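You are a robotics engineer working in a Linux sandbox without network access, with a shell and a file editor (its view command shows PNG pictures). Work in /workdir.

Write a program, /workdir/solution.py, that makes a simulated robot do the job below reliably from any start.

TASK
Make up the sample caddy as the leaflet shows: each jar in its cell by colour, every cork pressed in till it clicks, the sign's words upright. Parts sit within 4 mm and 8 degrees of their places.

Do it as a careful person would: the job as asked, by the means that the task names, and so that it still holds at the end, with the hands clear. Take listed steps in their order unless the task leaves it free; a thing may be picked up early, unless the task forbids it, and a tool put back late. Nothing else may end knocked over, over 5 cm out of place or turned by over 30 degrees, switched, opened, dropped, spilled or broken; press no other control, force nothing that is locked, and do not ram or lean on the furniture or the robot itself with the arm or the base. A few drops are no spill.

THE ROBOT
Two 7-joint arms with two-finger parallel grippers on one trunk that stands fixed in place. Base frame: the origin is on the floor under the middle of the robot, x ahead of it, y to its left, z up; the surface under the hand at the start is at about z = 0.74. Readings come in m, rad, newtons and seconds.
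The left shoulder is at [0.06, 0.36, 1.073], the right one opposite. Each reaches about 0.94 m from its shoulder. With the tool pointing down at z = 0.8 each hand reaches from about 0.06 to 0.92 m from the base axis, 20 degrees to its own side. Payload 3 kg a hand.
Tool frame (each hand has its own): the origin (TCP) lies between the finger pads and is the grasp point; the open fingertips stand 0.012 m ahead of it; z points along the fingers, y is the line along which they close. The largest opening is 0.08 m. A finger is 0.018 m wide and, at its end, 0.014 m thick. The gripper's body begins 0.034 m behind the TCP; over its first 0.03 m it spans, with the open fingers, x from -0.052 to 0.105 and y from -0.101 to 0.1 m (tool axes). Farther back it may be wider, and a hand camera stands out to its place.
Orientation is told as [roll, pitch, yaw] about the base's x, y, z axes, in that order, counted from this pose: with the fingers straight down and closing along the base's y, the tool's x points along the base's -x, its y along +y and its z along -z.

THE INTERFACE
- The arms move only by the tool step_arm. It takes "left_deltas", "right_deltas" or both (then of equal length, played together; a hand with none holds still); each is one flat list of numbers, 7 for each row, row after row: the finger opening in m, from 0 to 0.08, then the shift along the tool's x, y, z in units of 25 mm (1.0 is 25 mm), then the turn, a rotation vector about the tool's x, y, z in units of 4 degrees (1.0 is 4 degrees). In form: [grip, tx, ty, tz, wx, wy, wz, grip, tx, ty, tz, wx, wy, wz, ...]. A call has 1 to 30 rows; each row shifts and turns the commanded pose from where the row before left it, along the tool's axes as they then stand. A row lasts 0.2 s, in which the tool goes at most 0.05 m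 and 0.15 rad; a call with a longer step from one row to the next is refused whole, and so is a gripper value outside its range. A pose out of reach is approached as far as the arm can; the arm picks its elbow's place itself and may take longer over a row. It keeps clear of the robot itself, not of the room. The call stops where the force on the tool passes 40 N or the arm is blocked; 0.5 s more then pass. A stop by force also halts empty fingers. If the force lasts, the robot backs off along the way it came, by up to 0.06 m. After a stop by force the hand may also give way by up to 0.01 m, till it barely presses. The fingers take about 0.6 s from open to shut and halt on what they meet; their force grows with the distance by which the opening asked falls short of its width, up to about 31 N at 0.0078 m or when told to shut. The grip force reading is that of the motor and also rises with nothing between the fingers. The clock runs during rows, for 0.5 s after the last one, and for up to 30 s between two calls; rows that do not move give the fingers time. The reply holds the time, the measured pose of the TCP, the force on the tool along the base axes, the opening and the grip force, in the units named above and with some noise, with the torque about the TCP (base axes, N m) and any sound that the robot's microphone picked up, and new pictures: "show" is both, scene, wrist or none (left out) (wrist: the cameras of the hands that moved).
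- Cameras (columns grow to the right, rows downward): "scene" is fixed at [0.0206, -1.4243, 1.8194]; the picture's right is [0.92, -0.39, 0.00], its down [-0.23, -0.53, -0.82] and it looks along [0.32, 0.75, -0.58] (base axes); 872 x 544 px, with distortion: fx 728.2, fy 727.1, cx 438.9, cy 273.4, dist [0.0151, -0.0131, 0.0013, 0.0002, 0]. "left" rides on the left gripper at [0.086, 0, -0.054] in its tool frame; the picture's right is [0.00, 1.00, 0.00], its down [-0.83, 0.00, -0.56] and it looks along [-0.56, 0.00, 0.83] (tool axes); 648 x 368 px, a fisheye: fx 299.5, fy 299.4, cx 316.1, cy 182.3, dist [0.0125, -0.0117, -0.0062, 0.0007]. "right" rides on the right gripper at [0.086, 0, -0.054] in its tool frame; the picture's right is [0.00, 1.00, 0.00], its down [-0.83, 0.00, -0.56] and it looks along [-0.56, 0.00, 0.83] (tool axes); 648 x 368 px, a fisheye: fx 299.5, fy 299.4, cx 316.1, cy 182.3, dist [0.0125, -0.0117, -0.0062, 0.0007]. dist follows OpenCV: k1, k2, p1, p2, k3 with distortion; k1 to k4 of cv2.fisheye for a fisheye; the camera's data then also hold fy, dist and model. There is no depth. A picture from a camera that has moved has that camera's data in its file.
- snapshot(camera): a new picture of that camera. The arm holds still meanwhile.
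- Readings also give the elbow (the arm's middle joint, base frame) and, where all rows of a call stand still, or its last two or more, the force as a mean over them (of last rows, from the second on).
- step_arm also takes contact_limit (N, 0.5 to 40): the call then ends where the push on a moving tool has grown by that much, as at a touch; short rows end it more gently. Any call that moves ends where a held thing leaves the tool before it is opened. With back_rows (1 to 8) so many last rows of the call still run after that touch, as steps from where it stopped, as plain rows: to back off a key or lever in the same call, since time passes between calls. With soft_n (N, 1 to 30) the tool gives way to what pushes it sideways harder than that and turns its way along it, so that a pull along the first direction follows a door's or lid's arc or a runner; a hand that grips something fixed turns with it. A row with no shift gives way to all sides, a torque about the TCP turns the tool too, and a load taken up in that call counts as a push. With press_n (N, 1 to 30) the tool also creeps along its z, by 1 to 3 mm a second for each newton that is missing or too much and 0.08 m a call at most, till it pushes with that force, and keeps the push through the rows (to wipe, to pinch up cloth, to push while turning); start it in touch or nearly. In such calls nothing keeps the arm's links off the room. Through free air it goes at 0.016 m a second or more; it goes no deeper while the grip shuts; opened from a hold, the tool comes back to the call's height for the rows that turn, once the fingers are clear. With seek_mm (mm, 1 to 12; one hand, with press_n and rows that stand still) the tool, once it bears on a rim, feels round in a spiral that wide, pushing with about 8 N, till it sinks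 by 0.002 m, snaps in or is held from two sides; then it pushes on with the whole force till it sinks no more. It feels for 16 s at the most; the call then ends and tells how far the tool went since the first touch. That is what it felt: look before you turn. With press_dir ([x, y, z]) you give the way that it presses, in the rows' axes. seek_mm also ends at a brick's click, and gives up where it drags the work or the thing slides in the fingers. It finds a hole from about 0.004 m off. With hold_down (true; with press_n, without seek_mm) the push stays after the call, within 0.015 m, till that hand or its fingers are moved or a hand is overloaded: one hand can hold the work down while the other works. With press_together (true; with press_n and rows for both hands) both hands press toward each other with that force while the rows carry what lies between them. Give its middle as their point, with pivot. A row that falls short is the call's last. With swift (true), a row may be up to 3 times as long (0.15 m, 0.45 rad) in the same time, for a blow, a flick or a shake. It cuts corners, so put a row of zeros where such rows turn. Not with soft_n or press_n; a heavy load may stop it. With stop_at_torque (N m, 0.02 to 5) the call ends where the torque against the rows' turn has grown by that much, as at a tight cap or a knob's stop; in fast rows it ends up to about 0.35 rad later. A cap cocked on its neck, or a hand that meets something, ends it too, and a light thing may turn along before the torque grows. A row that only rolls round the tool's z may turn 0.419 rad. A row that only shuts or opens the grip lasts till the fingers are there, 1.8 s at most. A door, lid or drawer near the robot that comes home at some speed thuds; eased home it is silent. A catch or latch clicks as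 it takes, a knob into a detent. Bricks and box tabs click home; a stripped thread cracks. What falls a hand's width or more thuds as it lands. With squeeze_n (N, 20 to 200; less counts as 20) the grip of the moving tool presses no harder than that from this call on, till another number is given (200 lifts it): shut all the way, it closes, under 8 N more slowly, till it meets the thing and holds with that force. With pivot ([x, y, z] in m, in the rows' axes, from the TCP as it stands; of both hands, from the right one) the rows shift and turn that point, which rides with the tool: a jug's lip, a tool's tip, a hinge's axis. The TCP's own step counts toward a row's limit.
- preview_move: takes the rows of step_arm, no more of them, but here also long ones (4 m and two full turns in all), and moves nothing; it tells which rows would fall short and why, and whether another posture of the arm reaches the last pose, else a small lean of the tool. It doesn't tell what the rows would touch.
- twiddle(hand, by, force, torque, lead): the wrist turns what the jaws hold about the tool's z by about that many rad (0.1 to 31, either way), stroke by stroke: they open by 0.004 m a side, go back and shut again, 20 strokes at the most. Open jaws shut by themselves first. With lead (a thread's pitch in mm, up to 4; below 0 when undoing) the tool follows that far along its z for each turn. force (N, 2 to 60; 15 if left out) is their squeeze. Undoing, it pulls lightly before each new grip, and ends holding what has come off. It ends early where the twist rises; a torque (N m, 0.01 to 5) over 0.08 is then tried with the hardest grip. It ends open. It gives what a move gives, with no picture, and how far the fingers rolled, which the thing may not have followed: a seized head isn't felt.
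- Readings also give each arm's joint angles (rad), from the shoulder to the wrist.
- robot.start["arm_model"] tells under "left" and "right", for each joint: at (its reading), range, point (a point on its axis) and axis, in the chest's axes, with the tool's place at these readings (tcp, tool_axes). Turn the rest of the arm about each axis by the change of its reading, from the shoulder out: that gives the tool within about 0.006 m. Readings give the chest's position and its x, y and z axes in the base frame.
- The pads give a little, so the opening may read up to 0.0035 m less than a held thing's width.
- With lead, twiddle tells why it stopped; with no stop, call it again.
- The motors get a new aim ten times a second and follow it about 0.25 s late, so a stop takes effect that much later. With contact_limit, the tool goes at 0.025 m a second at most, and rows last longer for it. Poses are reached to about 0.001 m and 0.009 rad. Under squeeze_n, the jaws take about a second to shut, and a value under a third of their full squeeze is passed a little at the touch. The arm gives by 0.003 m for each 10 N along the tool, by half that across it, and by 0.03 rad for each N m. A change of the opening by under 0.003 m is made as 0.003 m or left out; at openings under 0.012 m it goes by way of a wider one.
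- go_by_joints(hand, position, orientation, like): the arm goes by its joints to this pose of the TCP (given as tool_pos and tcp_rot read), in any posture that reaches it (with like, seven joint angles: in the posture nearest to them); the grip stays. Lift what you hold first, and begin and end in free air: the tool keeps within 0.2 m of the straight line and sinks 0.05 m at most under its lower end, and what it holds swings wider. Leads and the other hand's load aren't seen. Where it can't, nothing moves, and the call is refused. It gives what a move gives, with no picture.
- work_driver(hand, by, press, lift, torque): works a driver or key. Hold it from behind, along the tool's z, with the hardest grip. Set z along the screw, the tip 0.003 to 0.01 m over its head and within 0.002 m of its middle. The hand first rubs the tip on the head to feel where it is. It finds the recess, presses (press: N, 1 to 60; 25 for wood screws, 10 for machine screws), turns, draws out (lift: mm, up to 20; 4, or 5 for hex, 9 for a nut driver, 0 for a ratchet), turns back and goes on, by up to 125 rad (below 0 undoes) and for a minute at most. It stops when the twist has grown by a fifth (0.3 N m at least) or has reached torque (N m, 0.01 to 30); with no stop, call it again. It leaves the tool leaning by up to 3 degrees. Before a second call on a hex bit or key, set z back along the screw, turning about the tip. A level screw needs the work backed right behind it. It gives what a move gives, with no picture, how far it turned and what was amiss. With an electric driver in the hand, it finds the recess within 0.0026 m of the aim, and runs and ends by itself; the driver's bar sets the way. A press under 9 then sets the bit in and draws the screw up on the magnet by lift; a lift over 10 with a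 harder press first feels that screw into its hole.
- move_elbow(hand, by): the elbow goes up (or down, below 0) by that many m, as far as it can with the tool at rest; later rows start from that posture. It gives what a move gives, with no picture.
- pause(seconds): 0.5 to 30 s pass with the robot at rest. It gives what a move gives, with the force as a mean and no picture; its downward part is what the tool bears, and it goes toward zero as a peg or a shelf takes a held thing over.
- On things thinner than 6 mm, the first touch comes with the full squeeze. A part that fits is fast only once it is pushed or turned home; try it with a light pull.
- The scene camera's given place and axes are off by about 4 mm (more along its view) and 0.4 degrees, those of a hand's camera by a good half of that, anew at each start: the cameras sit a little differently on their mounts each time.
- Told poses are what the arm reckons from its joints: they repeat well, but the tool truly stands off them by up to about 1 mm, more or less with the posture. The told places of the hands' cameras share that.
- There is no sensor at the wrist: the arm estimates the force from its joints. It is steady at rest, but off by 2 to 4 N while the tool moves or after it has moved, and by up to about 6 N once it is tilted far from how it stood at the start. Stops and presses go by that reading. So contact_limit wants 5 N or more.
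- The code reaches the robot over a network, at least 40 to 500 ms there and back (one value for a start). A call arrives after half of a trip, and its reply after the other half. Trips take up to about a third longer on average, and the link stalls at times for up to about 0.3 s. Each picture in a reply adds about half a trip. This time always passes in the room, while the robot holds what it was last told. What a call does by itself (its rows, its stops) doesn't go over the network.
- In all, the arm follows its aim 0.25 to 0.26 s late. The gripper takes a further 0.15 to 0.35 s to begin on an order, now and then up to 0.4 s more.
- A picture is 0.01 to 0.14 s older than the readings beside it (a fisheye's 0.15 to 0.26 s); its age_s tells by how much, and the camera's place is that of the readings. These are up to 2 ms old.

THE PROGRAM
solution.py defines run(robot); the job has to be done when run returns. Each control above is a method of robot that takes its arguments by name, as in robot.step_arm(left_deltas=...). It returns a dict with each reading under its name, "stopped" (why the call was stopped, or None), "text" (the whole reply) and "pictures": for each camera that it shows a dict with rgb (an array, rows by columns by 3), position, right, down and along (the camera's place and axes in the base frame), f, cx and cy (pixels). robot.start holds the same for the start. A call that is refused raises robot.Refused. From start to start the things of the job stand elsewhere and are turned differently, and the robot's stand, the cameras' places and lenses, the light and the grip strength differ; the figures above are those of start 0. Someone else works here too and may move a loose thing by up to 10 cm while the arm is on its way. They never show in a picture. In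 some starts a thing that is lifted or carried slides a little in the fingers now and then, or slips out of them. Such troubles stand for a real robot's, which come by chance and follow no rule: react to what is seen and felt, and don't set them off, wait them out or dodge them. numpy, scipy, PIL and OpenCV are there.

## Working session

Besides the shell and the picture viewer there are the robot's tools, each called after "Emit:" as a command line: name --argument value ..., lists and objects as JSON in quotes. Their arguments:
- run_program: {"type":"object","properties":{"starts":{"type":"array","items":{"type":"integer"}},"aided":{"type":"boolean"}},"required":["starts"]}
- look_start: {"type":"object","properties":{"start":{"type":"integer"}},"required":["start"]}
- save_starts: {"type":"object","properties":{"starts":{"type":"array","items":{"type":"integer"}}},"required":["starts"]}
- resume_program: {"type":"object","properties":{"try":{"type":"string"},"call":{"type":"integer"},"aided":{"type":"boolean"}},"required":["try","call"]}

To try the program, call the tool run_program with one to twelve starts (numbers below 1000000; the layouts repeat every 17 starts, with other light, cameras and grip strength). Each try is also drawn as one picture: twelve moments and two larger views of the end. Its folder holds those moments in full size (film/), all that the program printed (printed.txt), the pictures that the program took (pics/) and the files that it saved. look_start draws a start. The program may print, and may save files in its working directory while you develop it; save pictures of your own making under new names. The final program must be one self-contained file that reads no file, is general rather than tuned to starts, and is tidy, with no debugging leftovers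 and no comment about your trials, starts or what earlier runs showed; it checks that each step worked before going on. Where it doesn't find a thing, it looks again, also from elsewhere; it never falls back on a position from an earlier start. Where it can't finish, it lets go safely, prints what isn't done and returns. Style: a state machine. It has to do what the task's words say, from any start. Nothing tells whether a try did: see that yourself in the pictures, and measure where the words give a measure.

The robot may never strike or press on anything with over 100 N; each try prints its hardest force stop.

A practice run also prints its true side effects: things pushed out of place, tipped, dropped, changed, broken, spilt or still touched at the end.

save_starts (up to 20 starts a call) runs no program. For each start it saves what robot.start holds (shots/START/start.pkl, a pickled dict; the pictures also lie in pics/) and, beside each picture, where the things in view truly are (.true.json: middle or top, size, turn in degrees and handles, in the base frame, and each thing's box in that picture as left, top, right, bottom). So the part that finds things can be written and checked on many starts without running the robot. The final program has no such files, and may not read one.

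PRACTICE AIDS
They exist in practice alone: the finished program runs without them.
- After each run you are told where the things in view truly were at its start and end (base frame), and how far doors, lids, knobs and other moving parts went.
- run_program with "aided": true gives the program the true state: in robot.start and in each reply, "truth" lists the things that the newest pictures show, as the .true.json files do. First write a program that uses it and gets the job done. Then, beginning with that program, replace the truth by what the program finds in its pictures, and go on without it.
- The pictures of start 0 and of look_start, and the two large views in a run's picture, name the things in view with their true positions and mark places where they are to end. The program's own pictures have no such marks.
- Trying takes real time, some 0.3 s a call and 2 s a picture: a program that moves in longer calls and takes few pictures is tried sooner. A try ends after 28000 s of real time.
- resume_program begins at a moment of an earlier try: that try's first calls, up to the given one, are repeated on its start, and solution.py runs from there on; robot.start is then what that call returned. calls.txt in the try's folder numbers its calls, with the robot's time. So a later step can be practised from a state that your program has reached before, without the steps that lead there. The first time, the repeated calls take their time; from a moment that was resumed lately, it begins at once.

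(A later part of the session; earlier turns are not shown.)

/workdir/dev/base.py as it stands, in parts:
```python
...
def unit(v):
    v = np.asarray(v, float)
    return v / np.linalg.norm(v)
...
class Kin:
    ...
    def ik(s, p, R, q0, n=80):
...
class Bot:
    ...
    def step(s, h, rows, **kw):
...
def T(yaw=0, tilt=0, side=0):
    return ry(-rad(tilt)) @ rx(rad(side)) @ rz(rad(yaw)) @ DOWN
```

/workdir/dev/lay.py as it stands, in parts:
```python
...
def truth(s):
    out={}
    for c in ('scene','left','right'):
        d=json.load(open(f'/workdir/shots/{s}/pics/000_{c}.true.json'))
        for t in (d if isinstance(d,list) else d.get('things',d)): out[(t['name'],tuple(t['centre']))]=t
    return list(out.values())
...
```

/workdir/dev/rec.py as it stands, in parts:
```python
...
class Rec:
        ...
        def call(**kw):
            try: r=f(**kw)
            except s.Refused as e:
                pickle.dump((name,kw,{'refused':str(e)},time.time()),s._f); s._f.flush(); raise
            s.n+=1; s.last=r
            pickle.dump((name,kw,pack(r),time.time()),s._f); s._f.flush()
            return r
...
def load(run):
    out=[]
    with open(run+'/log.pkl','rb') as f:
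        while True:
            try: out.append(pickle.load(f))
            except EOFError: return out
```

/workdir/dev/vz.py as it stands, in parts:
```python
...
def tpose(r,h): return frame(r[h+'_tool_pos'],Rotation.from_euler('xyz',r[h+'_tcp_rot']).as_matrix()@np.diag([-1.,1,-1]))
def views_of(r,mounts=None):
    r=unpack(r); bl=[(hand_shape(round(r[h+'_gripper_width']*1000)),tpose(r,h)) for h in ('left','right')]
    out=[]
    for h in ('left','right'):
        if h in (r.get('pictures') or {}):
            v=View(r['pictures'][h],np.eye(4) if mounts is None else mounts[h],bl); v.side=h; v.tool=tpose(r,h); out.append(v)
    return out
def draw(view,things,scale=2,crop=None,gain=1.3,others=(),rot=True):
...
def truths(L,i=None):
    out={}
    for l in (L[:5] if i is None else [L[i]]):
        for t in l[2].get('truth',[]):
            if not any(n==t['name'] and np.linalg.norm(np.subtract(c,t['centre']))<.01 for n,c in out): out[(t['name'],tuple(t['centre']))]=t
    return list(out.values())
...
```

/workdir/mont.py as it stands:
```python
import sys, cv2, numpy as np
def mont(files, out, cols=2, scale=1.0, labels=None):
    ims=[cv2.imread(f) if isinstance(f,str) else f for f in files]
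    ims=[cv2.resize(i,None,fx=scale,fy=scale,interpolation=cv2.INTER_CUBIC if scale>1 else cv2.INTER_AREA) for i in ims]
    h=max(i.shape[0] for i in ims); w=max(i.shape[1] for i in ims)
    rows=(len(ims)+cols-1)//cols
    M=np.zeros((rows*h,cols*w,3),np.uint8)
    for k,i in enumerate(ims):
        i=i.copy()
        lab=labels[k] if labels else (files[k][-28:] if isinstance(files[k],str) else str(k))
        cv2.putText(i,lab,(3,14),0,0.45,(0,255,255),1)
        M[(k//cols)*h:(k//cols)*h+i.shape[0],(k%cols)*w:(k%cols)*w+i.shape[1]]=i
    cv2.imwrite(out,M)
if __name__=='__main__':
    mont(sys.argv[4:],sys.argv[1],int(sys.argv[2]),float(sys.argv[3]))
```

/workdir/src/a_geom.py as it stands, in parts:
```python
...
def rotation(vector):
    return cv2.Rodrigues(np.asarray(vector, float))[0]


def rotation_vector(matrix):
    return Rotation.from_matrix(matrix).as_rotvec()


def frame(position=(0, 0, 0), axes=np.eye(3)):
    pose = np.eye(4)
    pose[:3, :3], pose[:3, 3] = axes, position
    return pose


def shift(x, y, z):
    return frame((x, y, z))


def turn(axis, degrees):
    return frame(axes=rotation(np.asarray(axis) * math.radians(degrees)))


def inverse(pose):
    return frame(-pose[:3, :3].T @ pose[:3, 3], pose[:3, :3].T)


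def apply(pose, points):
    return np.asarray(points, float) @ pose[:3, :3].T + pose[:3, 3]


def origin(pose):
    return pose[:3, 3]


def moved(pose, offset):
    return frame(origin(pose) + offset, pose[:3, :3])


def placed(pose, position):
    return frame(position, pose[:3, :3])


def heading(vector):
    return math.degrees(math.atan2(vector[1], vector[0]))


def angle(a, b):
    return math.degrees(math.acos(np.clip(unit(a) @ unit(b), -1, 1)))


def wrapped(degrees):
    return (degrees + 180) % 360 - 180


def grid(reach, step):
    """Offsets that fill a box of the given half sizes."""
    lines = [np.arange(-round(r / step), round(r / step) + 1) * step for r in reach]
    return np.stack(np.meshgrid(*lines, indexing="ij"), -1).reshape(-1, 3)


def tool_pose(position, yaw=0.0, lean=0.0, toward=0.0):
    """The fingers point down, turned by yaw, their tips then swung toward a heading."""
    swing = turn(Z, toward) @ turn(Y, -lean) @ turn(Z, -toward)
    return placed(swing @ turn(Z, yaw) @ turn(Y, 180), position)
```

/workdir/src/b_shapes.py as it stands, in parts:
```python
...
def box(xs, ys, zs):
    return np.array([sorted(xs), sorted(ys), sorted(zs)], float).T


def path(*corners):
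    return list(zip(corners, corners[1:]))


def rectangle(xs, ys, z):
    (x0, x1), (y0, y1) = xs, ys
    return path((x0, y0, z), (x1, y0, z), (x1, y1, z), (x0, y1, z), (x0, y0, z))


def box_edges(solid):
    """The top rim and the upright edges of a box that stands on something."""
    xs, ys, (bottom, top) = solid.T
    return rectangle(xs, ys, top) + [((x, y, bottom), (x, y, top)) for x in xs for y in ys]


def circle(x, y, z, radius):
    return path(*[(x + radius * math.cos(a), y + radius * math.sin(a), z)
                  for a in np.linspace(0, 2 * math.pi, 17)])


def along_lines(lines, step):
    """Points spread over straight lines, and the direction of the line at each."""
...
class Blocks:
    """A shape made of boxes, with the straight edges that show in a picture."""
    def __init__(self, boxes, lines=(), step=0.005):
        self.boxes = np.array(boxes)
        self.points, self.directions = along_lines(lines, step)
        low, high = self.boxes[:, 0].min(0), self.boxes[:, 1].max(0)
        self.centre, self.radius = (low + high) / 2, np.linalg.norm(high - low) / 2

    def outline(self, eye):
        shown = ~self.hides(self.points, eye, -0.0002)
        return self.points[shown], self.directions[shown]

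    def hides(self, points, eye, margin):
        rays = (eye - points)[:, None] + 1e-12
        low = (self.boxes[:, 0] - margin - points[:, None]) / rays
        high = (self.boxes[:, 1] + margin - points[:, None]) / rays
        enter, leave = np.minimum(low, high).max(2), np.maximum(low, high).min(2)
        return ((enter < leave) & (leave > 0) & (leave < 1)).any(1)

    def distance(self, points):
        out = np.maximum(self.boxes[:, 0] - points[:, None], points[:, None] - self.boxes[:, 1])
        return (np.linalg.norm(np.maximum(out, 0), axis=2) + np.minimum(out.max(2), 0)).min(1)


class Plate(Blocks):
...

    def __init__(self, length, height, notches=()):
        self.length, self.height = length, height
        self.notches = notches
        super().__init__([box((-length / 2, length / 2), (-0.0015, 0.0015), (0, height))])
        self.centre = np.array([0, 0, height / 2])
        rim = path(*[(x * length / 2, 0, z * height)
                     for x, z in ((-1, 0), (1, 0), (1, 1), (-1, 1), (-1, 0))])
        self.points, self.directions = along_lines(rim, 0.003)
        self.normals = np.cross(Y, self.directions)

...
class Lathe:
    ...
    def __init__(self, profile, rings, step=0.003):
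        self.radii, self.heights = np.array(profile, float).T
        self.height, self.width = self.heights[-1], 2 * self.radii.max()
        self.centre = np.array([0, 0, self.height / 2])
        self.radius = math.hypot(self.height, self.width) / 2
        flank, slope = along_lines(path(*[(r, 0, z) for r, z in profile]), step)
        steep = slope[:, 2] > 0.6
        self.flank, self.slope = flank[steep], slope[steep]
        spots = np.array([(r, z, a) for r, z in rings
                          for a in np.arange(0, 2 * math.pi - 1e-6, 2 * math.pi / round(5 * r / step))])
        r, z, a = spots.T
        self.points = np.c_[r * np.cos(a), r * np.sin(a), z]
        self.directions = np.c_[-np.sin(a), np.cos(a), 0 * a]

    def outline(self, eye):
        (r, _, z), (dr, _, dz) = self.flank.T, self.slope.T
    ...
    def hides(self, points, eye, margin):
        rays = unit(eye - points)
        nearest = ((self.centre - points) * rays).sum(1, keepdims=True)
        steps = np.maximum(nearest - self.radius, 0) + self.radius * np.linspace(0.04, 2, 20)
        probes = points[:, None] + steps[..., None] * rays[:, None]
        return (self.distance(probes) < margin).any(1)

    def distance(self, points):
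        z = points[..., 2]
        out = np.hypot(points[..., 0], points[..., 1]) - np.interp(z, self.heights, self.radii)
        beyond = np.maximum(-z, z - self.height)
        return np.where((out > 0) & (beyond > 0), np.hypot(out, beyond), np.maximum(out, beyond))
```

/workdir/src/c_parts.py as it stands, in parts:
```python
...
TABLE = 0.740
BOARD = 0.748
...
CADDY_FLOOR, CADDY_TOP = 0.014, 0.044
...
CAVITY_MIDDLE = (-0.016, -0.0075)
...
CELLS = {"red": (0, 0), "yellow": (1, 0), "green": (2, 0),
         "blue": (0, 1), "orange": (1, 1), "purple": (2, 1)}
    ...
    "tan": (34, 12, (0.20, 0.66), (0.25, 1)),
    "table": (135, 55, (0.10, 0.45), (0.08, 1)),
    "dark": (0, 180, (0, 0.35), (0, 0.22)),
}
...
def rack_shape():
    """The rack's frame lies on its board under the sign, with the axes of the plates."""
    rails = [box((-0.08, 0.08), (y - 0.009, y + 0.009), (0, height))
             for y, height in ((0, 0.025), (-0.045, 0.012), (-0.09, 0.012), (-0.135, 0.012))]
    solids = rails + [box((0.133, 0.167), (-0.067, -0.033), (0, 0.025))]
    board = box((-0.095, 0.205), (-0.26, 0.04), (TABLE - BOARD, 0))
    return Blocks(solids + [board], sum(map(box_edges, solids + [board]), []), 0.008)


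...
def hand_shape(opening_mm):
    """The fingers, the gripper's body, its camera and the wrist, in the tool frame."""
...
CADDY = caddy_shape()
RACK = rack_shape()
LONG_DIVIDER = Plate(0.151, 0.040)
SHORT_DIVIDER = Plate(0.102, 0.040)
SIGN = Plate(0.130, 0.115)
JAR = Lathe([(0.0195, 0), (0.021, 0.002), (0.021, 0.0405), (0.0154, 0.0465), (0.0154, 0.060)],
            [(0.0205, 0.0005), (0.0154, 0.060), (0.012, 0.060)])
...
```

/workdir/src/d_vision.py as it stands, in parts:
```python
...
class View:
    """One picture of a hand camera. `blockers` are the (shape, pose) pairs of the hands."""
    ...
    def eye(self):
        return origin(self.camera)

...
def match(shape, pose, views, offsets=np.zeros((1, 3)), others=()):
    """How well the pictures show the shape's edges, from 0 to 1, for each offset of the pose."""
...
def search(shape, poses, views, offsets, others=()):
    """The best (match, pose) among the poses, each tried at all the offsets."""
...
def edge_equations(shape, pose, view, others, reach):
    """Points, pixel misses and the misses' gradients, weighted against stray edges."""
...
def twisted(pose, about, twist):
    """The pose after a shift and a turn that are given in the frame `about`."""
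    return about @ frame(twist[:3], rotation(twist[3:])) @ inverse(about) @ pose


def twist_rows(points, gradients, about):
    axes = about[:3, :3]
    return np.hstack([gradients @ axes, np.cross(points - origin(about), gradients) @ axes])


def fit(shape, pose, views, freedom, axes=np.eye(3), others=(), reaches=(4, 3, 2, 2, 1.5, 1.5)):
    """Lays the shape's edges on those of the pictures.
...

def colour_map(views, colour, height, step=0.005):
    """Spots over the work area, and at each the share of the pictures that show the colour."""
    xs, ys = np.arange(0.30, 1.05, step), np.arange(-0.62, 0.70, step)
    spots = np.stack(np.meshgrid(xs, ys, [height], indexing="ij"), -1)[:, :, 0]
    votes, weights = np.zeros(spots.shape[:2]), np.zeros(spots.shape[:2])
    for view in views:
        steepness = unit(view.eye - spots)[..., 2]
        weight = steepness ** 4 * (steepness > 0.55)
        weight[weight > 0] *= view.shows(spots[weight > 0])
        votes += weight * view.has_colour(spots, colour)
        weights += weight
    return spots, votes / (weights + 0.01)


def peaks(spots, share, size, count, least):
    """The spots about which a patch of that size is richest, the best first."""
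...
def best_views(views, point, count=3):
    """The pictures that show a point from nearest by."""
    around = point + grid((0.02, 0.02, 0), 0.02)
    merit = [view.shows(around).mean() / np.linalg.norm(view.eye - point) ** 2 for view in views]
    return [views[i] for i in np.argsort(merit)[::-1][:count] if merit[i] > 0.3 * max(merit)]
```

```bash
cd /workdir/dev; sed -i 's/board = box((-0.095, 0.205), (-0.26, 0.04)/board = box((-0.10, 0.20), (-0.30, 0.02)/; s/box((-0.08, 0.08), (y - 0.009/box((-0.083, 0.083), (y - 0.009/' ../src/c_parts.py
cat > ../src/e_find.py <<'E'
# ------------------------------------------------------------------ finding things

FLAT = np.array([0.004, 0.004, 0, 0, 0, 3])


def settle(shape, pose, views, reach, turns=(0,), others=(), freedom=FLAT):
    """Looks for a shape that rests near a pose; gives (match, pose)."""
    middle = frame(apply(pose, shape.centre))
    poses = [middle @ turn(Z, a) @ inverse(middle) @ pose for a in turns]
    offsets = grid((reach, reach, 0), max(0.0015, reach / 9))
    pose = fit(shape, search(shape, poses, views, offsets, others)[1], views, freedom, others=others)
    return match(shape, pose, views, others=others)[0], pose


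def find_caddy(views):
    """The caddy is looked for about the dark patches that could be its floor."""
    found = [(0.0, None)]
    for spot in peaks(*colour_map(views, "dark", TABLE + CADDY_FLOOR), 0.08, 3, 0.15):
        near = best_views(views, spot)
        poses = [shift(*spot[:2], TABLE) @ turn(Z, yaw) @ shift(-CAVITY_MIDDLE[0], -CAVITY_MIDDLE[1], 0)
                 for yaw in range(0, 360, 5)]
        rough = search(CADDY, poses, near, grid((0.03, 0.03, 0), 0.003))[1]
        found.append(settle(CADDY, rough, near, 0.004, (-2, 0, 2)))
    return max(found, key=lambda each: each[0])


def find_rack(views):
    """The rack is looked for about the large tan patches that could be its board."""
    found = [(0.0, None)]
    for spot in peaks(*colour_map(views, "tan", BOARD), 0.25, 2, 0.3):
        near = best_views(views, spot)
        poses = [shift(*spot) @ turn(Z, yaw) @ shift(-RACK.centre[0], -RACK.centre[1], 0)
                 for yaw in range(-120, -59, 3)]
        rough = search(RACK, poses, near, grid((0.045, 0.045, 0), 0.003))[1]
        found.append(settle(RACK, rough, near, 0.006, (-1.5, 0, 1.5)))
    return max(found, key=lambda each: each[0])


E
cat > t5.py <<'E'
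from vz import *
for s in (17,18,22,27):
    L=load(f'../runs/007_start{s}'); V=sum([views_of(l[2]) for l in L[1:5]],[]); tr=truths(L)
    t0=time.time(); sc,P=find_caddy(V); t=[t for t in tr if 'caddy' in t['name']][0]
    print(s,'caddy',round(sc,2),(origin(P)-t['centre'])[:2]*1000,round(wrapped(heading(P[:,0])-t['yaw']),1),round(time.time()-t0,1))
    t0=time.time(); sc,P=find_rack(V); t=[t for t in tr if 'sign' in t['name']][0]
    print(s,'rack',round(sc,2),(origin(P)-t['centre'])[:2]*1000,round(wrapped(heading(P[:,0])-t['yaw']),1),round(time.time()-t0,1))
    jars=[t for t in tr if 'jar' in t['name']]
    for c in CELLS:
        t0=time.time(); sp,sh=colour_map(V,c,0.775); pk=peaks(sp,sh,0.04,3,0.1); b=cv2.GaussianBlur(sh,(0,0),2.7)
        print('   ',c,[(np.round(p[:2],3).tolist(),round(float(b[np.linalg.norm(sp-p,axis=2)<.001][0]),2),round(min(np.linalg.norm((p-t['centre'])[:2]) for t in jars)*1000)) for p in pk],round(time.time()-t0,2))
E
python3 t5.py
```

```text
17 caddy 0.23 [322.3954 569.9775] -30.5 1.5
17 rack 0.67 [-2.8086 -2.1685] -0.2 1.2
    red [([0.61, 0.385], 0.53, 2), ([0.615, 0.425], 0.12, 38)] 0.29
    yellow [([0.705, 0.365], 0.67, 4), ([0.745, 0.36], 0.19, 36), ([0.725, 0.4], 0.14, 38)] 0.28
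    green [([0.86, -0.31], 0.72, 491), ([0.9, -0.305], 0.47, 498), ([0.85, -0.24], 0.46, 421)] 0.27
    blue [([0.755, 0.255], 0.67, 5), ([0.775, 0.29], 0.12, 40)] 0.28
    orange [([0.54, 0.065], 0.55, 6), ([0.52, 0.03], 0.33, 34), ([0.52, 0.1], 0.16, 42)] 0.28
    purple [([0.735, 0.165], 0.68, 1), ([0.775, 0.17], 0.17, 39), ([0.755, 0.13], 0.12, 40)] 0.27
18 caddy 0.83 [-0.2228  0.7516] -0.5 1.9
18 rack 0.65 [-4.653 -0.813] -0.2 1.3
    red [([0.56, 0.45], 0.6, 4), ([0.56, -0.62], 0.32, 927), ([0.62, -0.565], 0.18, 865)] 0.28
    yellow [([0.76, 0.545], 0.8, 4), ([0.795, 0.565], 0.33, 37), ([0.725, 0.525], 0.25, 44)] 0.29
    green [([0.645, 0.43], 0.43, 4), ([0.85, -0.08], 0.28, 407), ([0.86, -0.12], 0.24, 448)] 0.28
    blue [([0.805, 0.43], 0.7, 6), ([0.84, 0.45], 0.3, 35), ([0.805, 0.47], 0.12, 35)] 0.28
    orange [([0.69, 0.295], 0.68, 6), ([0.725, 0.275], 0.16, 36), ([0.725, 0.315], 0.14, 34)] 0.3
    purple [([0.79, 0.33], 0.69, 3), ([0.83, 0.325], 0.14, 43), ([0.81, 0.365], 0.14, 43)] 0.3
22 caddy 0.77 [-1.1787 -1.0902] -0.4 2.0
22 rack 0.59 [-2.4879 -1.2221] -0.1 1.2
    red [([0.62, 0.445], 0.59, 6), ([0.64, 0.48], 0.18, 34), ([0.66, 0.445], 0.14, 36)] 0.27
    yellow [([0.74, 0.455], 0.71, 1), ([0.775, 0.475], 0.22, 40), ([0.72, 0.42], 0.14, 40)] 0.27
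    green [([0.595, 0.29], 0.48, 5), ([0.88, -0.18], 0.31, 402), ([0.86, -0.245], 0.29, 463)] 0.28
    blue [([0.8, 0.28], 0.71, 1), ([0.88, 0.11], 0.11, 131), ([0.84, 0.275], 0.11, 39)] 0.27
    orange [([0.62, 0.16], 0.53, 6), ([0.655, 0.18], 0.1, 34)] 0.27
    purple [([0.805, 0.215], 0.74, 5), ([0.84, 0.235], 0.31, 45), ([0.785, 0.18], 0.18, 37)] 0.28
27 caddy 0.2 [170.9852 307.4859] -175.2 1.6
27 rack 0.64 [-0.5558  0.7555] 0.0 1.2
    red [([0.585, 0.38], 0.56, 4), ([0.59, 0.42], 0.12, 36)] 0.27
    yellow [([0.765, 0.375], 0.73, 6), ([0.805, 0.375], 0.25, 34), ([0.785, 0.41], 0.17, 37)] 0.27
    green [([0.86, -0.205], 0.44, 451), ([0.575, 0.27], 0.41, 6), ([0.86, -0.245], 0.4, 490)] 0.27
    blue [([0.75, 0.305], 0.58, 3), ([0.77, 0.34], 0.11, 36), ([0.785, 0.285], 0.1, 41)] 0.27
    orange [([0.605, 0.205], 0.6, 4), ([0.625, 0.24], 0.11, 39)] 0.27
    purple [([0.775, 0.235], 0.72, 4), ([0.81, 0.255], 0.17, 37), ([0.755, 0.2], 0.11, 44)] 0.28
```

```bash
cd /workdir/dev; cat > t6.py <<'E'
from vz import *
ims=[]
for s in (17,27):
    L=load(f'../runs/007_start{s}'); V=sum([views_of(l[2]) for l in L[1:5]],[])
    for c,z in (('dark',.754),('tan',.757),('table',.74)):
        sp,sh=colour_map(V,c,z); ims.append(cv2.cvtColor((sh[::-1,::-1]*255).astype(np.uint8),cv2.COLOR_GRAY2BGR))
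mont(ims,'../v/a.png',3,2)
E
python3 t6.py
```

```text
(no output)
```

View /workdir/v/a.png

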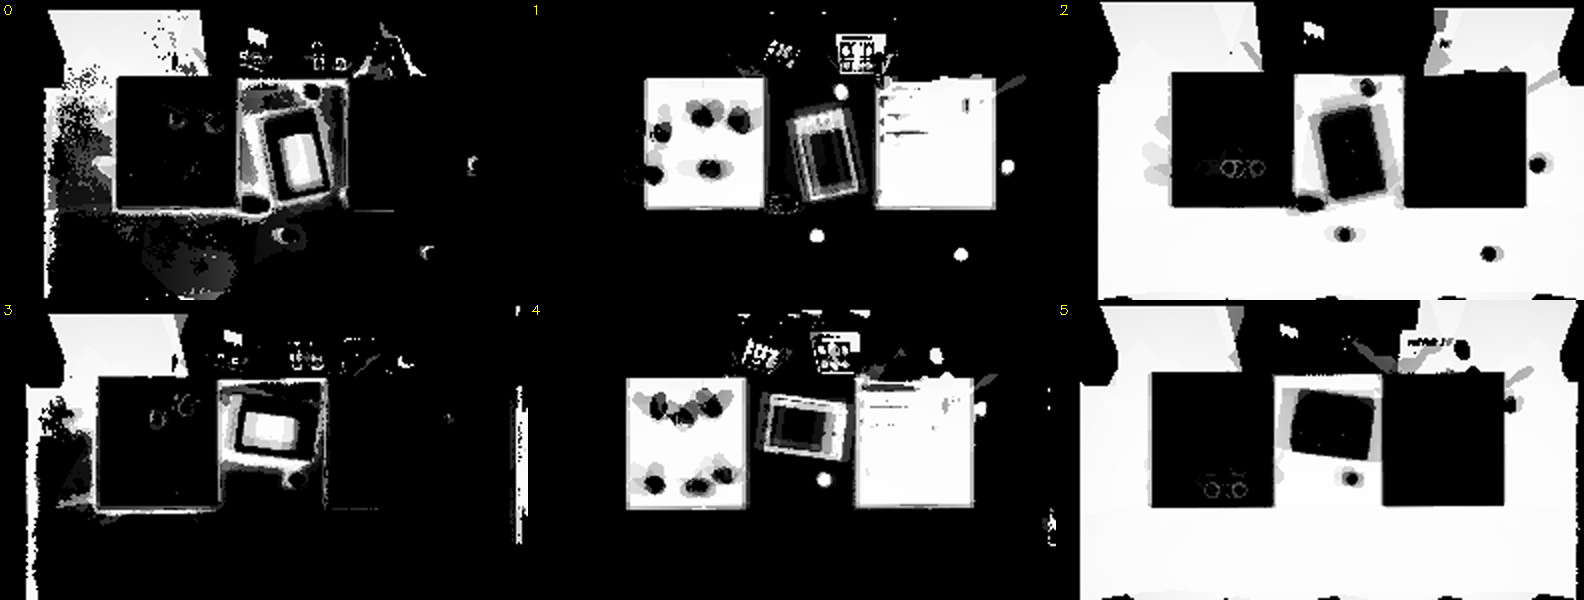

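```bash
cd /workdir/dev; cat > t7.py <<'E'
from vz import *
import pickle
from lay import truth
from scipy.optimize import minimize
def sheet(w,h): 
    return Blocks([box((-w/2,w/2),(0,.003),(0,h))],path((-w/2,0,h),(-w/2,0,0),(w/2,0,0),(w/2,0,h)),0.008)
ims=[]
for s in range(17):
    r=pickle.load(open(f'../shots/{s}/start.pkl','rb'))
    bl=[(hand_shape(80),tpose(r,h)) for h in ('left','right')]
    V=[View(r['pictures'][h],np.eye(4),bl) for h in ('left','right')]
    S=[t for t in truth(s) if 'sign' in t['name']][0]['centre']
    best=(-1,)
    for w in (0.36,0.37,0.38,0.39,0.40,0.42) if s<3 else (W,):
      for lean in (10,15,20,25,30) if s<3 else (LE,):
        sh=sheet(w,.25)
        for y in np.arange(0.1,0.31,0.05):
            sc,P=search(sh,[shift(S[0]+.03,S[1]+y,.745)@turn(Z,-90)@turn(X,-lean)],V,grid((.02,.025,0),.002))
            if sc>best[0]: best=(sc,w,lean,P,sh)
    W,LE=best[1:3]
    print(s,round(best[0],2),best[1:3],origin(best[3])-S,S[:2])
    if s in (0,2,7,10): ims.append(draw(V[0],[(best[4],best[3])],1))
mont(ims,'../v/a.png',2)
E
python3 t7.py
```

```text
0 0.76 (0.36, 20) [ 0.022  0.266 -0.06 ] [0.836, -0.272]
1 0.65 (0.4, 15) [ 0.024  0.078 -0.06 ] [0.836, -0.122]
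2 0.68 (0.42, 30) [ 0.02  0.24 -0.06] [0.836, -0.172]
3 0.68 (0.42, 30) [ 0.02   0.274 -0.06 ] [0.886, -0.172]
4 0.68 (0.42, 30) [ 0.026  0.238 -0.06 ] [0.886, -0.172]
5 0.59 (0.42, 30) [ 0.02   0.238 -0.06 ] [0.836, -0.222]
6 0.58 (0.42, 30) [ 0.022  0.238 -0.06 ] [0.836, -0.222]
7 0.66 (0.42, 30) [ 0.02   0.234 -0.06 ] [0.886, -0.272]
8 0.68 (0.42, 30) [ 0.022  0.238 -0.06 ] [0.886, -0.172]
9 0.66 (0.42, 30) [ 0.026  0.242 -0.06 ] [0.886, -0.272]
10 0.68 (0.42, 30) [ 0.024  0.24  -0.06 ] [0.836, -0.222]
11 0.62 (0.42, 30) [ 0.024  0.238 -0.06 ] [0.886, -0.222]
12 0.63 (0.42, 30) [ 0.028  0.242 -0.06 ] [0.886, -0.172]
13 0.71 (0.42, 30) [ 0.024  0.238 -0.06 ] [0.836, -0.122]
14 0.71 (0.42, 30) [ 0.024  0.24  -0.06 ] [0.836, -0.122]
15 0.56 (0.42, 30) [ 0.02   0.242 -0.06 ] [0.886, -0.172]
16 0.66 (0.42, 30) [ 0.026  0.24  -0.06 ] [0.936, -0.172]
```

View /workdir/v/a.png

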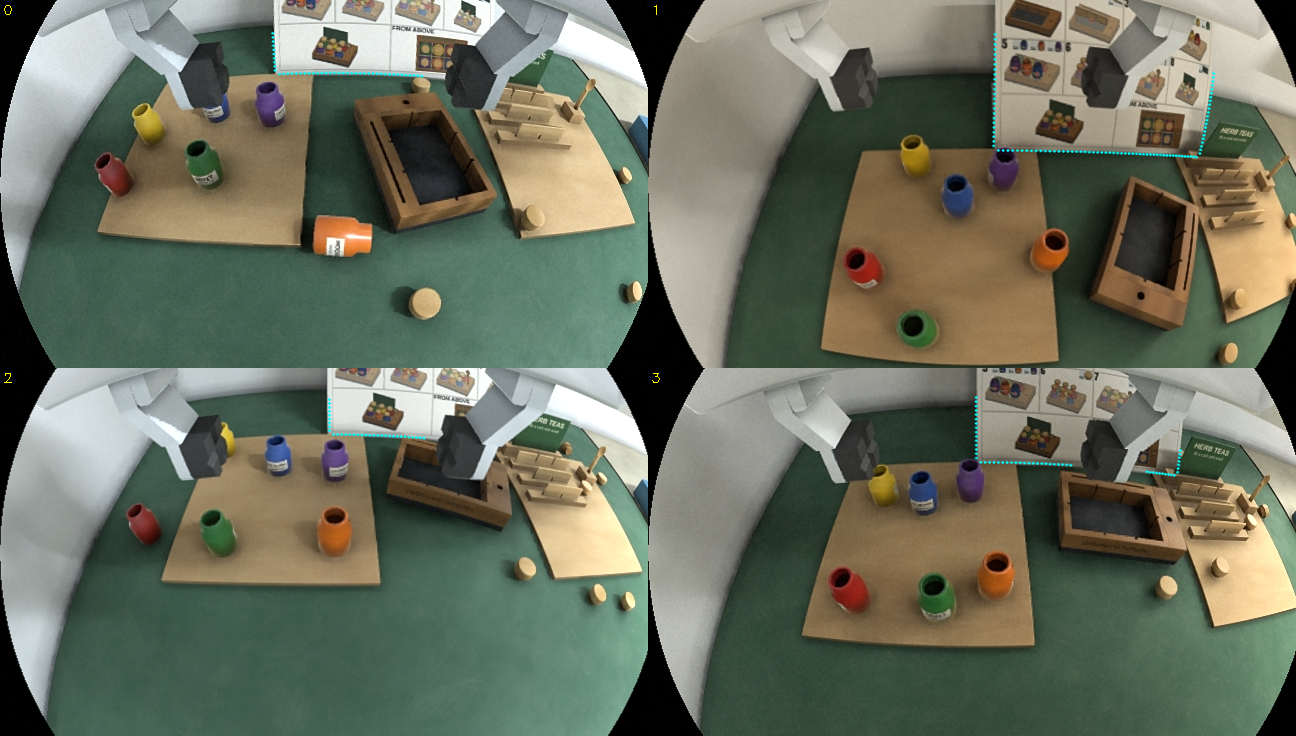

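```bash
cd /workdir/src; python3 - <<'E'
p='b_shapes.py'; s=open(p).read()
s=s.replace('''        self.centre, self.radius = (low + high) / 2, np.linalg.norm(high - low) / 2

    def outline(self, eye):
        shown = ~self.hides(self.points, eye, -0.0002)''','''        self.centre, self.radius = (low + high) / 2, np.linalg.norm(high - low) / 2

    @functools.cached_property
    def skin(self):
        wires = sum((box_edges(b) + rectangle(*b.T[:2], b[0, 2]) for b in self.boxes), [])
        return np.vstack([along_lines(wires, 0.012)[0], [start for start, _ in wires]])

    def outline(self, eye):
        shown = ~self.hides(self.points, eye, -0.0002)''')
s=s.replace('''        self.directions = np.c_[-np.sin(a), np.cos(a), 0 * a]
''','''        self.directions = np.c_[-np.sin(a), np.cos(a), 0 * a]
        self.skin = np.array([start for r, z in profile for start, _ in circle(0, 0, z, r)])
''')
s=s.replace('''    def __init__(self, length, height, notches=()):
        self.length, self.height = length, height
        self.notches = notches
''','''    def __init__(self, length, height):
        self.length, self.height = length, height
''')
s+='''def gap(body, others):
    """The least distance between a (shape, pose) pair and other such pairs, 0.05 m at most."""
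    shape, pose = body
    least = 0.05
    for other, other_pose in others:
        relative = inverse(pose) @ other_pose
        if shape.distance(apply(relative, other.centre)[None])[0] < other.radius + least:
            least = min(least, shape.distance(apply(relative, other.skin)).min(),
                        other.distance(apply(inverse(relative), shape.skin)).min())
    return least


'''
open(p,'w').write(s)
p='c_parts.py'; s=open(p).read()
s=s.replace('''    "table": (135''','''    "wood": (29, 14, (0.28, 0.8), (0.10, 1)),
    "table": (135''')
s=s.replace('''RACK = rack_shape()
''','''RACK = rack_shape()
JAR_BOARD = Blocks([RACK.boxes[-1]], box_edges(RACK.boxes[-1]), 0.008)
LEAFLET = Blocks([box((-0.21, 0.21), (0, 0.02), (0, 0.42))],
                 path((-0.21, 0, 0.2), (-0.21, 0, 0), (0.21, 0, 0), (0.21, 0, 0.2)), 0.008)
''')
open(p,'w').write(s)
p='d_vision.py'; s=open(p).read()
s=s.replace('''def colour_map(''','''def fit_mount(shape, pose, views):
    """How a camera sits off its told place, from its pictures of one shape that lies flat."""
    spread = np.r_[0.004, 0.004, 0, 0, 0, 0.05, [0.003] * 3, [0.005] * 3]
    start, about, gone = pose, frame(origin(pose)), np.zeros(12)
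    mount = np.eye(4)
    for reach in (8, 6, 4, 3, 2, 2, 1.5, 1.5, 1.5):
        rows, misses = [], []
        for view in views:
            view.camera = view.told @ mount
            points, miss, gradients = edge_equations(shape, pose, view, (), reach)
            rows.append(np.hstack([twist_rows(points, gradients, about),
                                   -twist_rows(points, gradients, view.camera)]) * spread)
            misses.append(miss)
        rows = np.vstack(rows)
        gone += np.linalg.solve(rows.T @ rows + np.eye(12), rows.T @ np.concatenate(misses) - gone)
        pose = twisted(start, about, (gone * spread)[:6])
        mount = twisted(np.eye(4), np.eye(4), (gone * spread)[6:])
    return mount, pose


def colour_map(''')
s=s.replace("np.arange(0.30, 1.05, step), np.arange(-0.62, 0.70, step)","np.arange(0.30, 1.05, step), np.arange(-0.72, 0.85, step)")
open(p,'w').write(s)
E
cat > e_find.py <<'E'
# ------------------------------------------------------------------ finding things

FLAT = np.array([0.004, 0.004, 0, 0, 0, 3])
TUMBLED = np.array([0.004, 0.004, 0.003, 8, 8, 8])


def best(findings):
    """The best of some (match, pose) pairs."""
    return max(findings, key=lambda each: each[0], default=(0.0, None))


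def turned(shape, pose, axis, degrees):
    middle = frame(apply(pose, shape.centre))
    return middle @ turn(axis, degrees) @ inverse(middle) @ pose


def centred(shape, pose, spot):
    """The pose, shifted level so that the shape's middle comes over the spot."""
    return moved(pose, (spot - apply(pose, shape.centre)) * (1, 1, 0))


def settle(shape, pose, views, reach, turns=(0,), others=(), freedom=FLAT):
    """Looks for a shape that rests near a pose; gives (match, pose)."""
    poses = [turned(shape, pose, Z, degrees) for degrees in turns]
    offsets = grid((reach, reach, 0), np.clip(reach / 8, 0.001, 0.003))
    pose = fit(shape, search(shape, poses, views, offsets, others)[1], views, freedom, others=others)
    return match(shape, pose, views, others=others)[0], pose


def find_caddy(views):
    """The caddy is looked for about dark patches amid wood, which could be its floor."""
    spots, dark = colour_map(views, "dark", TABLE + CADDY_FLOOR)
    wood = cv2.GaussianBlur(colour_map(views, "wood", TABLE + CADDY_TOP)[1], (0, 0), 8)
    bare = colour_map(views, "table", TABLE + CADDY_FLOOR)[1]
    found = (0.0, None)
    for spot in peaks(spots, dark * wood * (1 - 0.7 * bare), 0.06, 6, 0.005):
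        near = best_views(views, spot)
        poses = [shift(*spot[:2], TABLE) @ turn(Z, yaw) @ shift(*np.negative(CAVITY_MIDDLE), 0)
                 for yaw in range(0, 360, 5)]
        rough = search(CADDY, poses, near, grid((0.036, 0.036, 0), 0.003))[1]
        found = best([found, settle(CADDY, rough, near, 0.004, (-2, 0, 2))])
        if found[0] > 0.6:
            break
    return found


def find_boards(views):
    """The rack and the jars' board, each as (match, pose), from the large tan patches."""
    boards = []
    for spot in peaks(*colour_map(views, "tan", BOARD), 0.25, 2, 0.3):
        near = best_views(views, spot)
        facing = centred(JAR_BOARD, shift(*spot) @ turn(Z, -90), spot)
        score, pose = settle(JAR_BOARD, facing, near, 0.054, range(-30, 31, 3))
        boards.append((settle(RACK, pose, near, 0.006, (-1, 0, 1)), (score, pose)))
    boards.sort(key=lambda each: each[1][0] - each[0][0])
    return best(rack for rack, _ in boards[:1]), best(board for _, board in boards[1:])


def find_leaflet(views, behind):
    """The leaflet leans back on its easel, farther off than x = behind."""
    found = []
    for x, y in itertools.product(behind + np.array([0.02, 0.08]), np.arange(-0.3, 0.4, 0.06)):
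        pose = shift(x, y, 0.745) @ turn(Z, -90) @ turn(X, -30)
        near = best_views(views, origin(pose), 4)
        found.append(search(LEAFLET, [pose], near, grid((0.03, 0.03, 0), 0.003)))
    return best(found)


def table_sides(views):
    """The y of the table's right and left ends."""
    spots, bare = colour_map(views, "table", TABLE)
    ys = spots[0, :, 1][bare[20:100].mean(0) > 0.3]
    return ys.min(), ys.max()


def resting_poses(shape, tilts):
    """The ways in which a round thing may rest on the table."""
    poses = []
    for tilt in tilts:
        for yaw in range(0, 360, 360 if tilt % 180 == 0 else 45 if tilt < 45 else 20):
            pose = turn(Z, yaw) @ turn(Y, tilt)
            poses.append(moved(pose, Z * (TABLE - apply(pose, shape.skin)[:, 2].min())))
    return poses


def find_round(shape, tilts, spot, views, reach, others=()):
    """Looks for a jar or a cork about a spot, on the table or on a board, however it rests."""
    offsets = grid((reach, reach, 0), 0.002)
    offsets = np.vstack([offsets + Z * lift for lift in (0, 0.004, 0.008)])
    found = []
    for tilt in tilts:
        poses = [centred(shape, pose, spot) for pose in resting_poses(shape, [tilt])]
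        pose = fit(shape, search(shape, poses, views, offsets, others)[1], views, TUMBLED, others=others)
        found.append((match(shape, pose, views, others=others)[0], pose))
    return found


E
cat > f_arm.py <<'E'
# ------------------------------------------------------------------ the robot

class Trouble(Exception):
    """A step did not work out."""


class Thing:
    def __init__(self, name, shape, pose=None):
        self.name, self.shape, self.pose = name, shape, pose
        self.done = False

    @property
    def body(self):
        return self.shape, self.pose

    @property
    def centre(self):
        return apply(self.pose, self.shape.centre)


class Rig:
    """Both arms, and the robot's latest reply."""

    def __init__(self, robot):
        self.robot, self.reply = robot, robot.start
        self.left, self.right = Arm(self, "left"), Arm(self, "right")
        self.arms = (self.left, self.right)

    def other(self, arm):
        return self.left if arm is self.right else self.right

    def play(self, ways, look=False, **options):
        """Takes arms through their lists of poses, a row for each; gives the new views, if any."""
        count = max(map(len, ways.values())) + look
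        ways = {arm: way + [(way or [arm.aim])[-1]] * (count - len(way)) for arm, way in ways.items()}
        for first in range(0, count, 30):
            parts = {arm: way[first:first + 30] for arm, way in ways.items()}
            rows = {f"{arm.side}_deltas": arm.rows(part) for arm, part in parts.items()}
            if look and first + 30 >= count:
                options["show"] = "wrist"
            self.reply = self.robot.step_arm(**rows, **options)
            for arm, part in parts.items():
                arm.follow(part)
            if self.reply["stopped"]:
                break
        return [self.view(arm, self.reply) for arm in ways if "show" in options]

    def view(self, arm, reply=None):
        picture = (reply or self.robot.snapshot(camera=arm.side))["pictures"][arm.side]
        return View(picture, arm.mount, [each.hand for each in self.arms])

    def travel(self, routes, look=False):
        """Moves arms through free air, each by way of its own list of poses."""
        views = self.play({arm: arm.way(route) for arm, route in routes.items()}, look)
        if self.reply["stopped"]:
            raise Trouble(self.reply["stopped"])
        for arm in routes:
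            miss = origin(arm.pose) - origin(arm.aim)
            if np.linalg.norm(miss) > 0.012:
                raise Trouble(f"the {arm.side} hand fell short of its aim")
        return views


class Arm:
    """One arm: its readings, the pose it was last told (`aim`), and what it holds."""

    def __init__(self, rig, side):
        self.rig, self.side = rig, side
        self.outward = 1 if side == "left" else -1
        self.shoulder = np.add(rig.reply["chest position"], rig.reply["arm_model"][side]["point"][0])
        self.aim, self.opening = self.pose, 0.08
        self.mount = np.eye(4)
        self.load, self.hold = None, None

    @property
    def pose(self):
        axes = Rotation.from_euler("xyz", self.rig.reply[f"{self.side}_tcp_rot"]).as_matrix()
        return frame(self.rig.reply[f"{self.side}_tool_pos"], axes) @ turn(Y, 180)

    @property
    def width(self):
        return self.rig.reply[f"{self.side}_gripper_width"]

    @property
    def hand(self):
        return hand_shape(round(1000 * self.width)), self.pose

    def attitude(self, pose):
        """The tool's swing from straight down and its yaw (rad), the yaw as the wrist can turn to it."""
        swing = unit(np.cross(-Z, pose[:3, 2])) * math.radians(angle(-Z, pose[:3, 2]))
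        yaw = heading(-rotation(swing).T @ pose[:3, 0])
        middle = self.middle_yaw(pose)
        return np.r_[swing[:2], math.radians(middle + wrapped(yaw - middle))]

    def middle_yaw(self, pose):
        return heading(origin(pose) - 0.2 * pose[:3, 2] - self.shoulder) - 45 * self.outward

    def stretch(self, pose):
        """How far the wrist is from the shoulder; the straight arm spans 0.72 m."""
        along = pose[:3, 2]
        flange = origin(pose) - 0.207 * along - self.shoulder
        return np.linalg.norm(flange - 0.088 * unit(flange - along * (flange @ along)))

    def wrist_turn(self, pose):
        return abs(math.degrees(self.attitude(pose)[2]) - self.middle_yaw(pose))

    def reaches(self, *poses):
        return all(0.26 < self.stretch(pose) < 0.708 and self.wrist_turn(pose) < 148 for pose in poses)

    def way(self, route, step=0.04):
        """A pose for each row, straight from the aim through the poses of the route."""
        poses = []
        for start, end in zip([self.aim] + route, route):
            before, after = (np.r_[origin(pose), self.attitude(pose)] for pose in (start, end))
            change = after - before
            count = math.ceil(max(np.linalg.norm(change[:3]) / step, np.linalg.norm(change[3:]) / 0.125, 0.1))
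            for x, y, z, swing_x, swing_y, yaw in np.linspace(before, after, count + 1)[1:]:
                poses.append(frame((x, y, z), rotation((swing_x, swing_y, 0)) @ rotation(Z * yaw)) @ turn(Y, 180))
        return poses

    def rows(self, way):
        steps = [inverse(before) @ after for before, after in zip([self.aim] + way, way)]
        return [float(value) for step in steps for value in
                (self.opening, *origin(step) / 0.025, *np.degrees(rotation_vector(step[:3, :3])) / 4)]

    def follow(self, way):
        """Brings the aim and the load's pose up to date after a call."""
        text = self.rig.reply["text"]
        if "commanded pose is now the measured" in text:
            self.aim = self.pose
        elif self.rig.reply["stopped"]:
            ends = [self.aim] + way
            spots = [placed(end, origin(start) + share * (origin(end) - origin(start)))
                     for start, end in zip(ends, way) for share in np.linspace(0, 1, 21)]
            self.aim = min(spots, key=lambda spot: np.linalg.norm(origin(spot) - origin(self.pose)))
        else:
            self.aim = way[-1]
        if self.load:
            self.load.pose = self.pose @ self.hold

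    def go(self, *route, look=False):
        return self.rig.travel({self: list(route)}, look)

    def creep(self, target, limit=9):
        """Goes slowly to a pose and tells whether it got there without a touch."""
        self.rig.play({self: self.way([target], 0.01)}, contact_limit=limit)
        return not self.rig.reply["stopped"]

    def jaws(self, opening):
        self.opening = opening
        self.rig.play({self: [self.aim]})

    def take(self, thing):
        self.load, self.hold = thing, inverse(self.pose) @ thing.pose

    def release(self, opening):
        self.load = None
        self.jaws(opening)


E
cat > ../dev/t8.py <<'E'
from vz import *
import pickle
from base import Kin
r=pickle.load(open('../shots/0/start.pkl','rb'))
class R_: start=r
rig=Rig(R_)
rng=np.random.default_rng(0)
for arm in rig.arms:
    K=Kin(r['arm_model'][arm.side],np.array(r['chest position'])); tab={}
    for i in range(250):
        P=tool_pose([rng.uniform(.4,.95),arm.outward*rng.uniform(-.1,.6),rng.uniform(.76,1.0)],rng.uniform(-180,180),rng.uniform(0,50),rng.uniform(-100,100))
        ok=False
        for q7 in (-2.8,-.8,1.2):
            q0=K.at.copy(); q0[6]=q7 if K.rng[6,0]<-3 else -q7
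            if K.ik(origin(P),P[:3,:3],q0)[1]<1e-3: ok=True;break
        k=(arm.reaches(P),ok); tab[k]=tab.get(k,0)+1
        if k==(True,False) or (k==(False,True) and arm.stretch(P)>.722): print(k,round(arm.stretch(P),3),round(arm.wrist_turn(P)))
    print(arm.side,tab,K.rng[6])
for s in (17,18,22,27):
    L=load(f'../runs/007_start{s}'); V=sum([views_of(l[2]) for l in L[1:5]],[]); tr=truths(L)
    t0=time.time(); sc,P=find_caddy(V); t=[t for t in tr if 'caddy' in t['name']][0]
    print(s,'caddy',round(sc,2),(origin(P)-t['centre'])[:2]*1000,round(wrapped(heading(P[:,0])-t['yaw']),1),round(time.time()-t0,1))
    t0=time.time(); (sc,P),(s2,B)=find_boards(V); t=[t for t in tr if 'sign' in t['name']][0]
    print(s,'rack',round(sc,2),(origin(P)-t['centre'])[:2]*1000,round(wrapped(heading(P[:,0])-t['yaw']),1),round(s2,2),origin(B)-origin(P),round(time.time()-t0,1))
    t0=time.time(); sc,Q=find_leaflet(V,P[0,3]); print('leaflet',round(sc,2),origin(Q)-origin(P),table_sides(V)-P[1,3],round(time.time()-t0,1))
E
cd ../dev; python3 t8.py
```

```text
(True, False) 0.29 122
left {(False, True): 52, (False, False): 43, (True, True): 154, (True, False): 1} [-3.6477  2.0769]
right {(False, True): 50, (True, True): 166, (False, False): 34} [-3.6477  2.0769]
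17 caddy 0.87 [-1.3948 -2.5259] -0.3 2.1
17 rack 0.67 [-2.9403 -2.3925] -0.3 0.63 [0.0064 0.5795 0.    ] 0.9
leaflet 0.8 [ 0.026   0.2354 -0.003 ] [-0.4106  0.8644] 0.4
18 caddy 0.83 [-0.0986  0.7124] -0.4 2.0
18 rack 0.65 [-4.6454 -0.7933] -0.2 0.68 [0.0008 0.579  0.    ] 0.9
leaflet 0.55 [ 0.038   0.1918 -0.003 ] [-0.4172  0.8628] 0.4
22 caddy 0.77 [-1.2992 -1.336 ] -0.4 1.8
22 rack 0.59 [-2.4662 -1.2111] -0.3 0.51 [-0.0041  0.5799  0.    ] 0.9
leaflet 0.73 [ 0.029   0.2922 -0.003 ] [-0.3968  0.8682] 0.5
27 caddy 0.83 [-1.6655 -1.9468] 0.3 1.8
27 rack 0.64 [-0.616   0.8508] 0.0 0.79 [-0.0054  0.5758  0.    ] 0.9
leaflet 0.75 [ 0.023   0.2931 -0.003 ] [-0.4139  0.8561] 0.4
```

```bash
cd /workdir/src; python3 - <<'E'
p='e_find.py'; s=open(p).read()
a=s.index('def find_leaflet'); b=s.index('def resting_poses')
s=s[:a]+'''def find_room(views, behind):
    """What the hands must keep off: the table, what stands at its ends, and the leaflet.

    The leaflet is the white band that leans back on its easel beyond x = behind.
    """
    spots, bare = colour_map(views, "table", TABLE)
    xs, ys = spots[:, 0, 0], spots[0, :, 1]
    right, left = ys[bare[xs < behind].mean(0) > 0.3][[0, -1]]
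    room = [(Blocks([box((0.2, 1.3), (right, left), (0.6, TABLE)),
                     box((0.2, 1.3), (left, left + 0.2), (0.6, 1.5)),
                     box((0.2, 1.3), (right - 0.5, right), (0.6, 0.86))]), np.eye(4))]
    white = colour_map(views, "white", TABLE + 0.015)[1] > 0.5
    white &= np.outer((xs > behind) & (xs < behind + 0.06), (ys > right + 0.1) & (ys < left - 0.1))
    band = white.sum(0) >= 2
    if band.sum() > 20:
        first, last = ys[band][[0, -1]]
        sheet = Blocks([box((0, 0.02), (first, last), (0, 0.42))])
        room.append((sheet, shift(np.median(xs[white.argmax(0)[band]]) - 0.008, 0, TABLE) @ turn(Y, 28)))
    return room


'''+s[b:]
open(p,'w').write(s)
p='c_parts.py'; s=open(p).read()
a=s.index('LEAFLET = '); b=s.index('LONG_DIVIDER =')
s=s[:a]+s[b:]
s=s.replace('''    "dark": (0''','''    "white": (0, 180, (0, 0.2), (0.3, 1)),
    "dark": (0''')
open(p,'w').write(s)
E
cat > ../dev/t8.py <<'E'
from vz import *
for s in (17,18,22,27):
    L=load(f'../runs/007_start{s}'); V=sum([views_of(l[2]) for l in L[1:5]],[]); tr=truths(L)
    (sc,P),(s2,B)=find_boards(V)
    R=find_room(V,P[0,3]+.015); print(R[1][0].boxes[0,:,1]-P[1,3],R[1][1][0,3]-P[0,3])
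    jars=[t for t in tr if 'jar' in t['name']]
    for c in CELLS:
        t0=time.time(); out=[]
        for p in peaks(*colour_map(V,c,0.775),0.06,3,0.12):
            near=best_views(V,p); f=find_round(JAR,(0,20,90),p,near,0.014); sc,Q=best(f); C=apply(Q,JAR.centre)
            t=min(jars,key=lambda t:np.linalg.norm(C-t['centre']))
            out.append(f"{np.round([x[0] for x in f],2)} {np.round((C-t['centre'])*1000)} tilt {angle(Q[:3,2],Z):.0f}/{t['tilt']}")
        print('  ',c,' | '.join(out),round(time.time()-t0,1))
E
cd ../dev; python3 t8.py
```

```text
[0.0794 0.4544] 0.013940333762372137
   red [0.74 0.5  0.31] [ 0. -0. -0.] tilt 2/0 0.5
   yellow [0.76 0.54 0.38] [-1. -2.  1.] tilt 0/0 0.5
   green [0.24 0.31 0.39] [ 133. -461.  -18.] tilt 92/0 | [0.15 0.17 0.32] [ 130. -416.  -13.] tilt 92/0 | [0.68 0.6  0.37] [-0. -2. -0.] tilt 1/0 0.7
   blue [0.72 0.53 0.3 ] [-1. -2. -0.] tilt 1/0 | [0.11 0.18 0.24] [ 254. -785.    4.] tilt 88/90 0.5
   orange [0.2 0.3 0.7] [ 0. -2. -0.] tilt 90/90 0.5
   purple [0.71 0.54 0.31] [-1. -2. -0.] tilt 1/0 0.5
[0.0878 0.4478] 0.020645380327119267
   red [0.75 0.57 0.33] [ 1. -0. -3.] tilt 1/0 | [0.16 0.28 0.19] [-123. -927.   -0.] tilt 20/0 | [0.11 0.17 0.25] [ -67. -877.   -6.] tilt 92/0 0.8
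   yellow [0.78 0.73 0.42] [ 0. -1. -2.] tilt 1/0 0.4
   green [0.76 0.59 0.39] [ 1. -0. -3.] tilt 1/0 | [0.15 0.14 0.22] [ 156. -381.   -7.] tilt 92/0 | [0.14 0.12 0.25] [ 129. -389.   -7.] tilt 90/0 0.8
   blue [0.78 0.62 0.32] [ 1. -0. -2.] tilt 1/0 | [0.19 0.21 0.32] [   59. -1030.    -9.] tilt 86/0 0.5
   orange [0.74 0.57 0.34] [ 0. -0. -3.] tilt 1/0 0.5
   purple [0.71 0.53 0.36] [-0.  0.  1.] tilt 1/0 0.5
[-0.0168  0.4582] 0.013466215338043819
   red [0.73 0.52 0.4 ] [1. 1. 3.] tilt 1/0 0.5
   yellow [0.76 0.48 0.36] [ 0. -1.  4.] tilt 3/0 0.5
   green [0.67 0.53 0.3 ] [-3. -1.  2.] tilt 1/0 | [0.23 0.26 0.18] [  86. -396.   -3.] tilt 19/0 | [0.17 0.17 0.22] [  62. -474.   -9.] tilt 91/0 0.7
   blue [0.09 0.2  0.22] [ 128. -870.  -17.] tilt 90/0 | [0.12 0.14 0.24] [ -90. -847.  -16.] tilt 86/0 | [0.26 0.28 0.38] [ 138. -820.  -13.] tilt 90/0 0.6
   orange [0.74 0.58 0.35] [-3. -1.  4.] tilt 2/0 0.5
   purple [0.63 0.58 0.31] [0. 1. 3.] tilt 1/0 0.5
[0.0661 0.4561] 0.011615987876037792
   red [0.76 0.57 0.35] [-1. -2. -1.] tilt 1/0 0.5
   yellow [0.6  0.43 0.3 ] [-2. -3.  0.] tilt 0/0 0.5
   green [0.15 0.19 0.15] [  79. -455.   -3.] tilt 21/0 | [0.69 0.54 0.32] [-1. -3. -1.] tilt 1/0 | [0.22 0.18 0.19] [ 103. -491.   -9.] tilt 6/0 0.7
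   blue [0.74 0.58 0.31] [-0. -3. -0.] tilt 1/0 | [0.22 0.21 0.23] [ -73. -895.   -8.] tilt 90/0 | [0.15 0.28 0.26] [ 175. -888.   -3.] tilt 24/0 0.7
   orange [0.72 0.57 0.32] [-1. -2. -1.] tilt 1/0 0.5
   purple [0.75 0.57 0.3 ] [-1. -2.  0.] tilt 0/0 0.5
```

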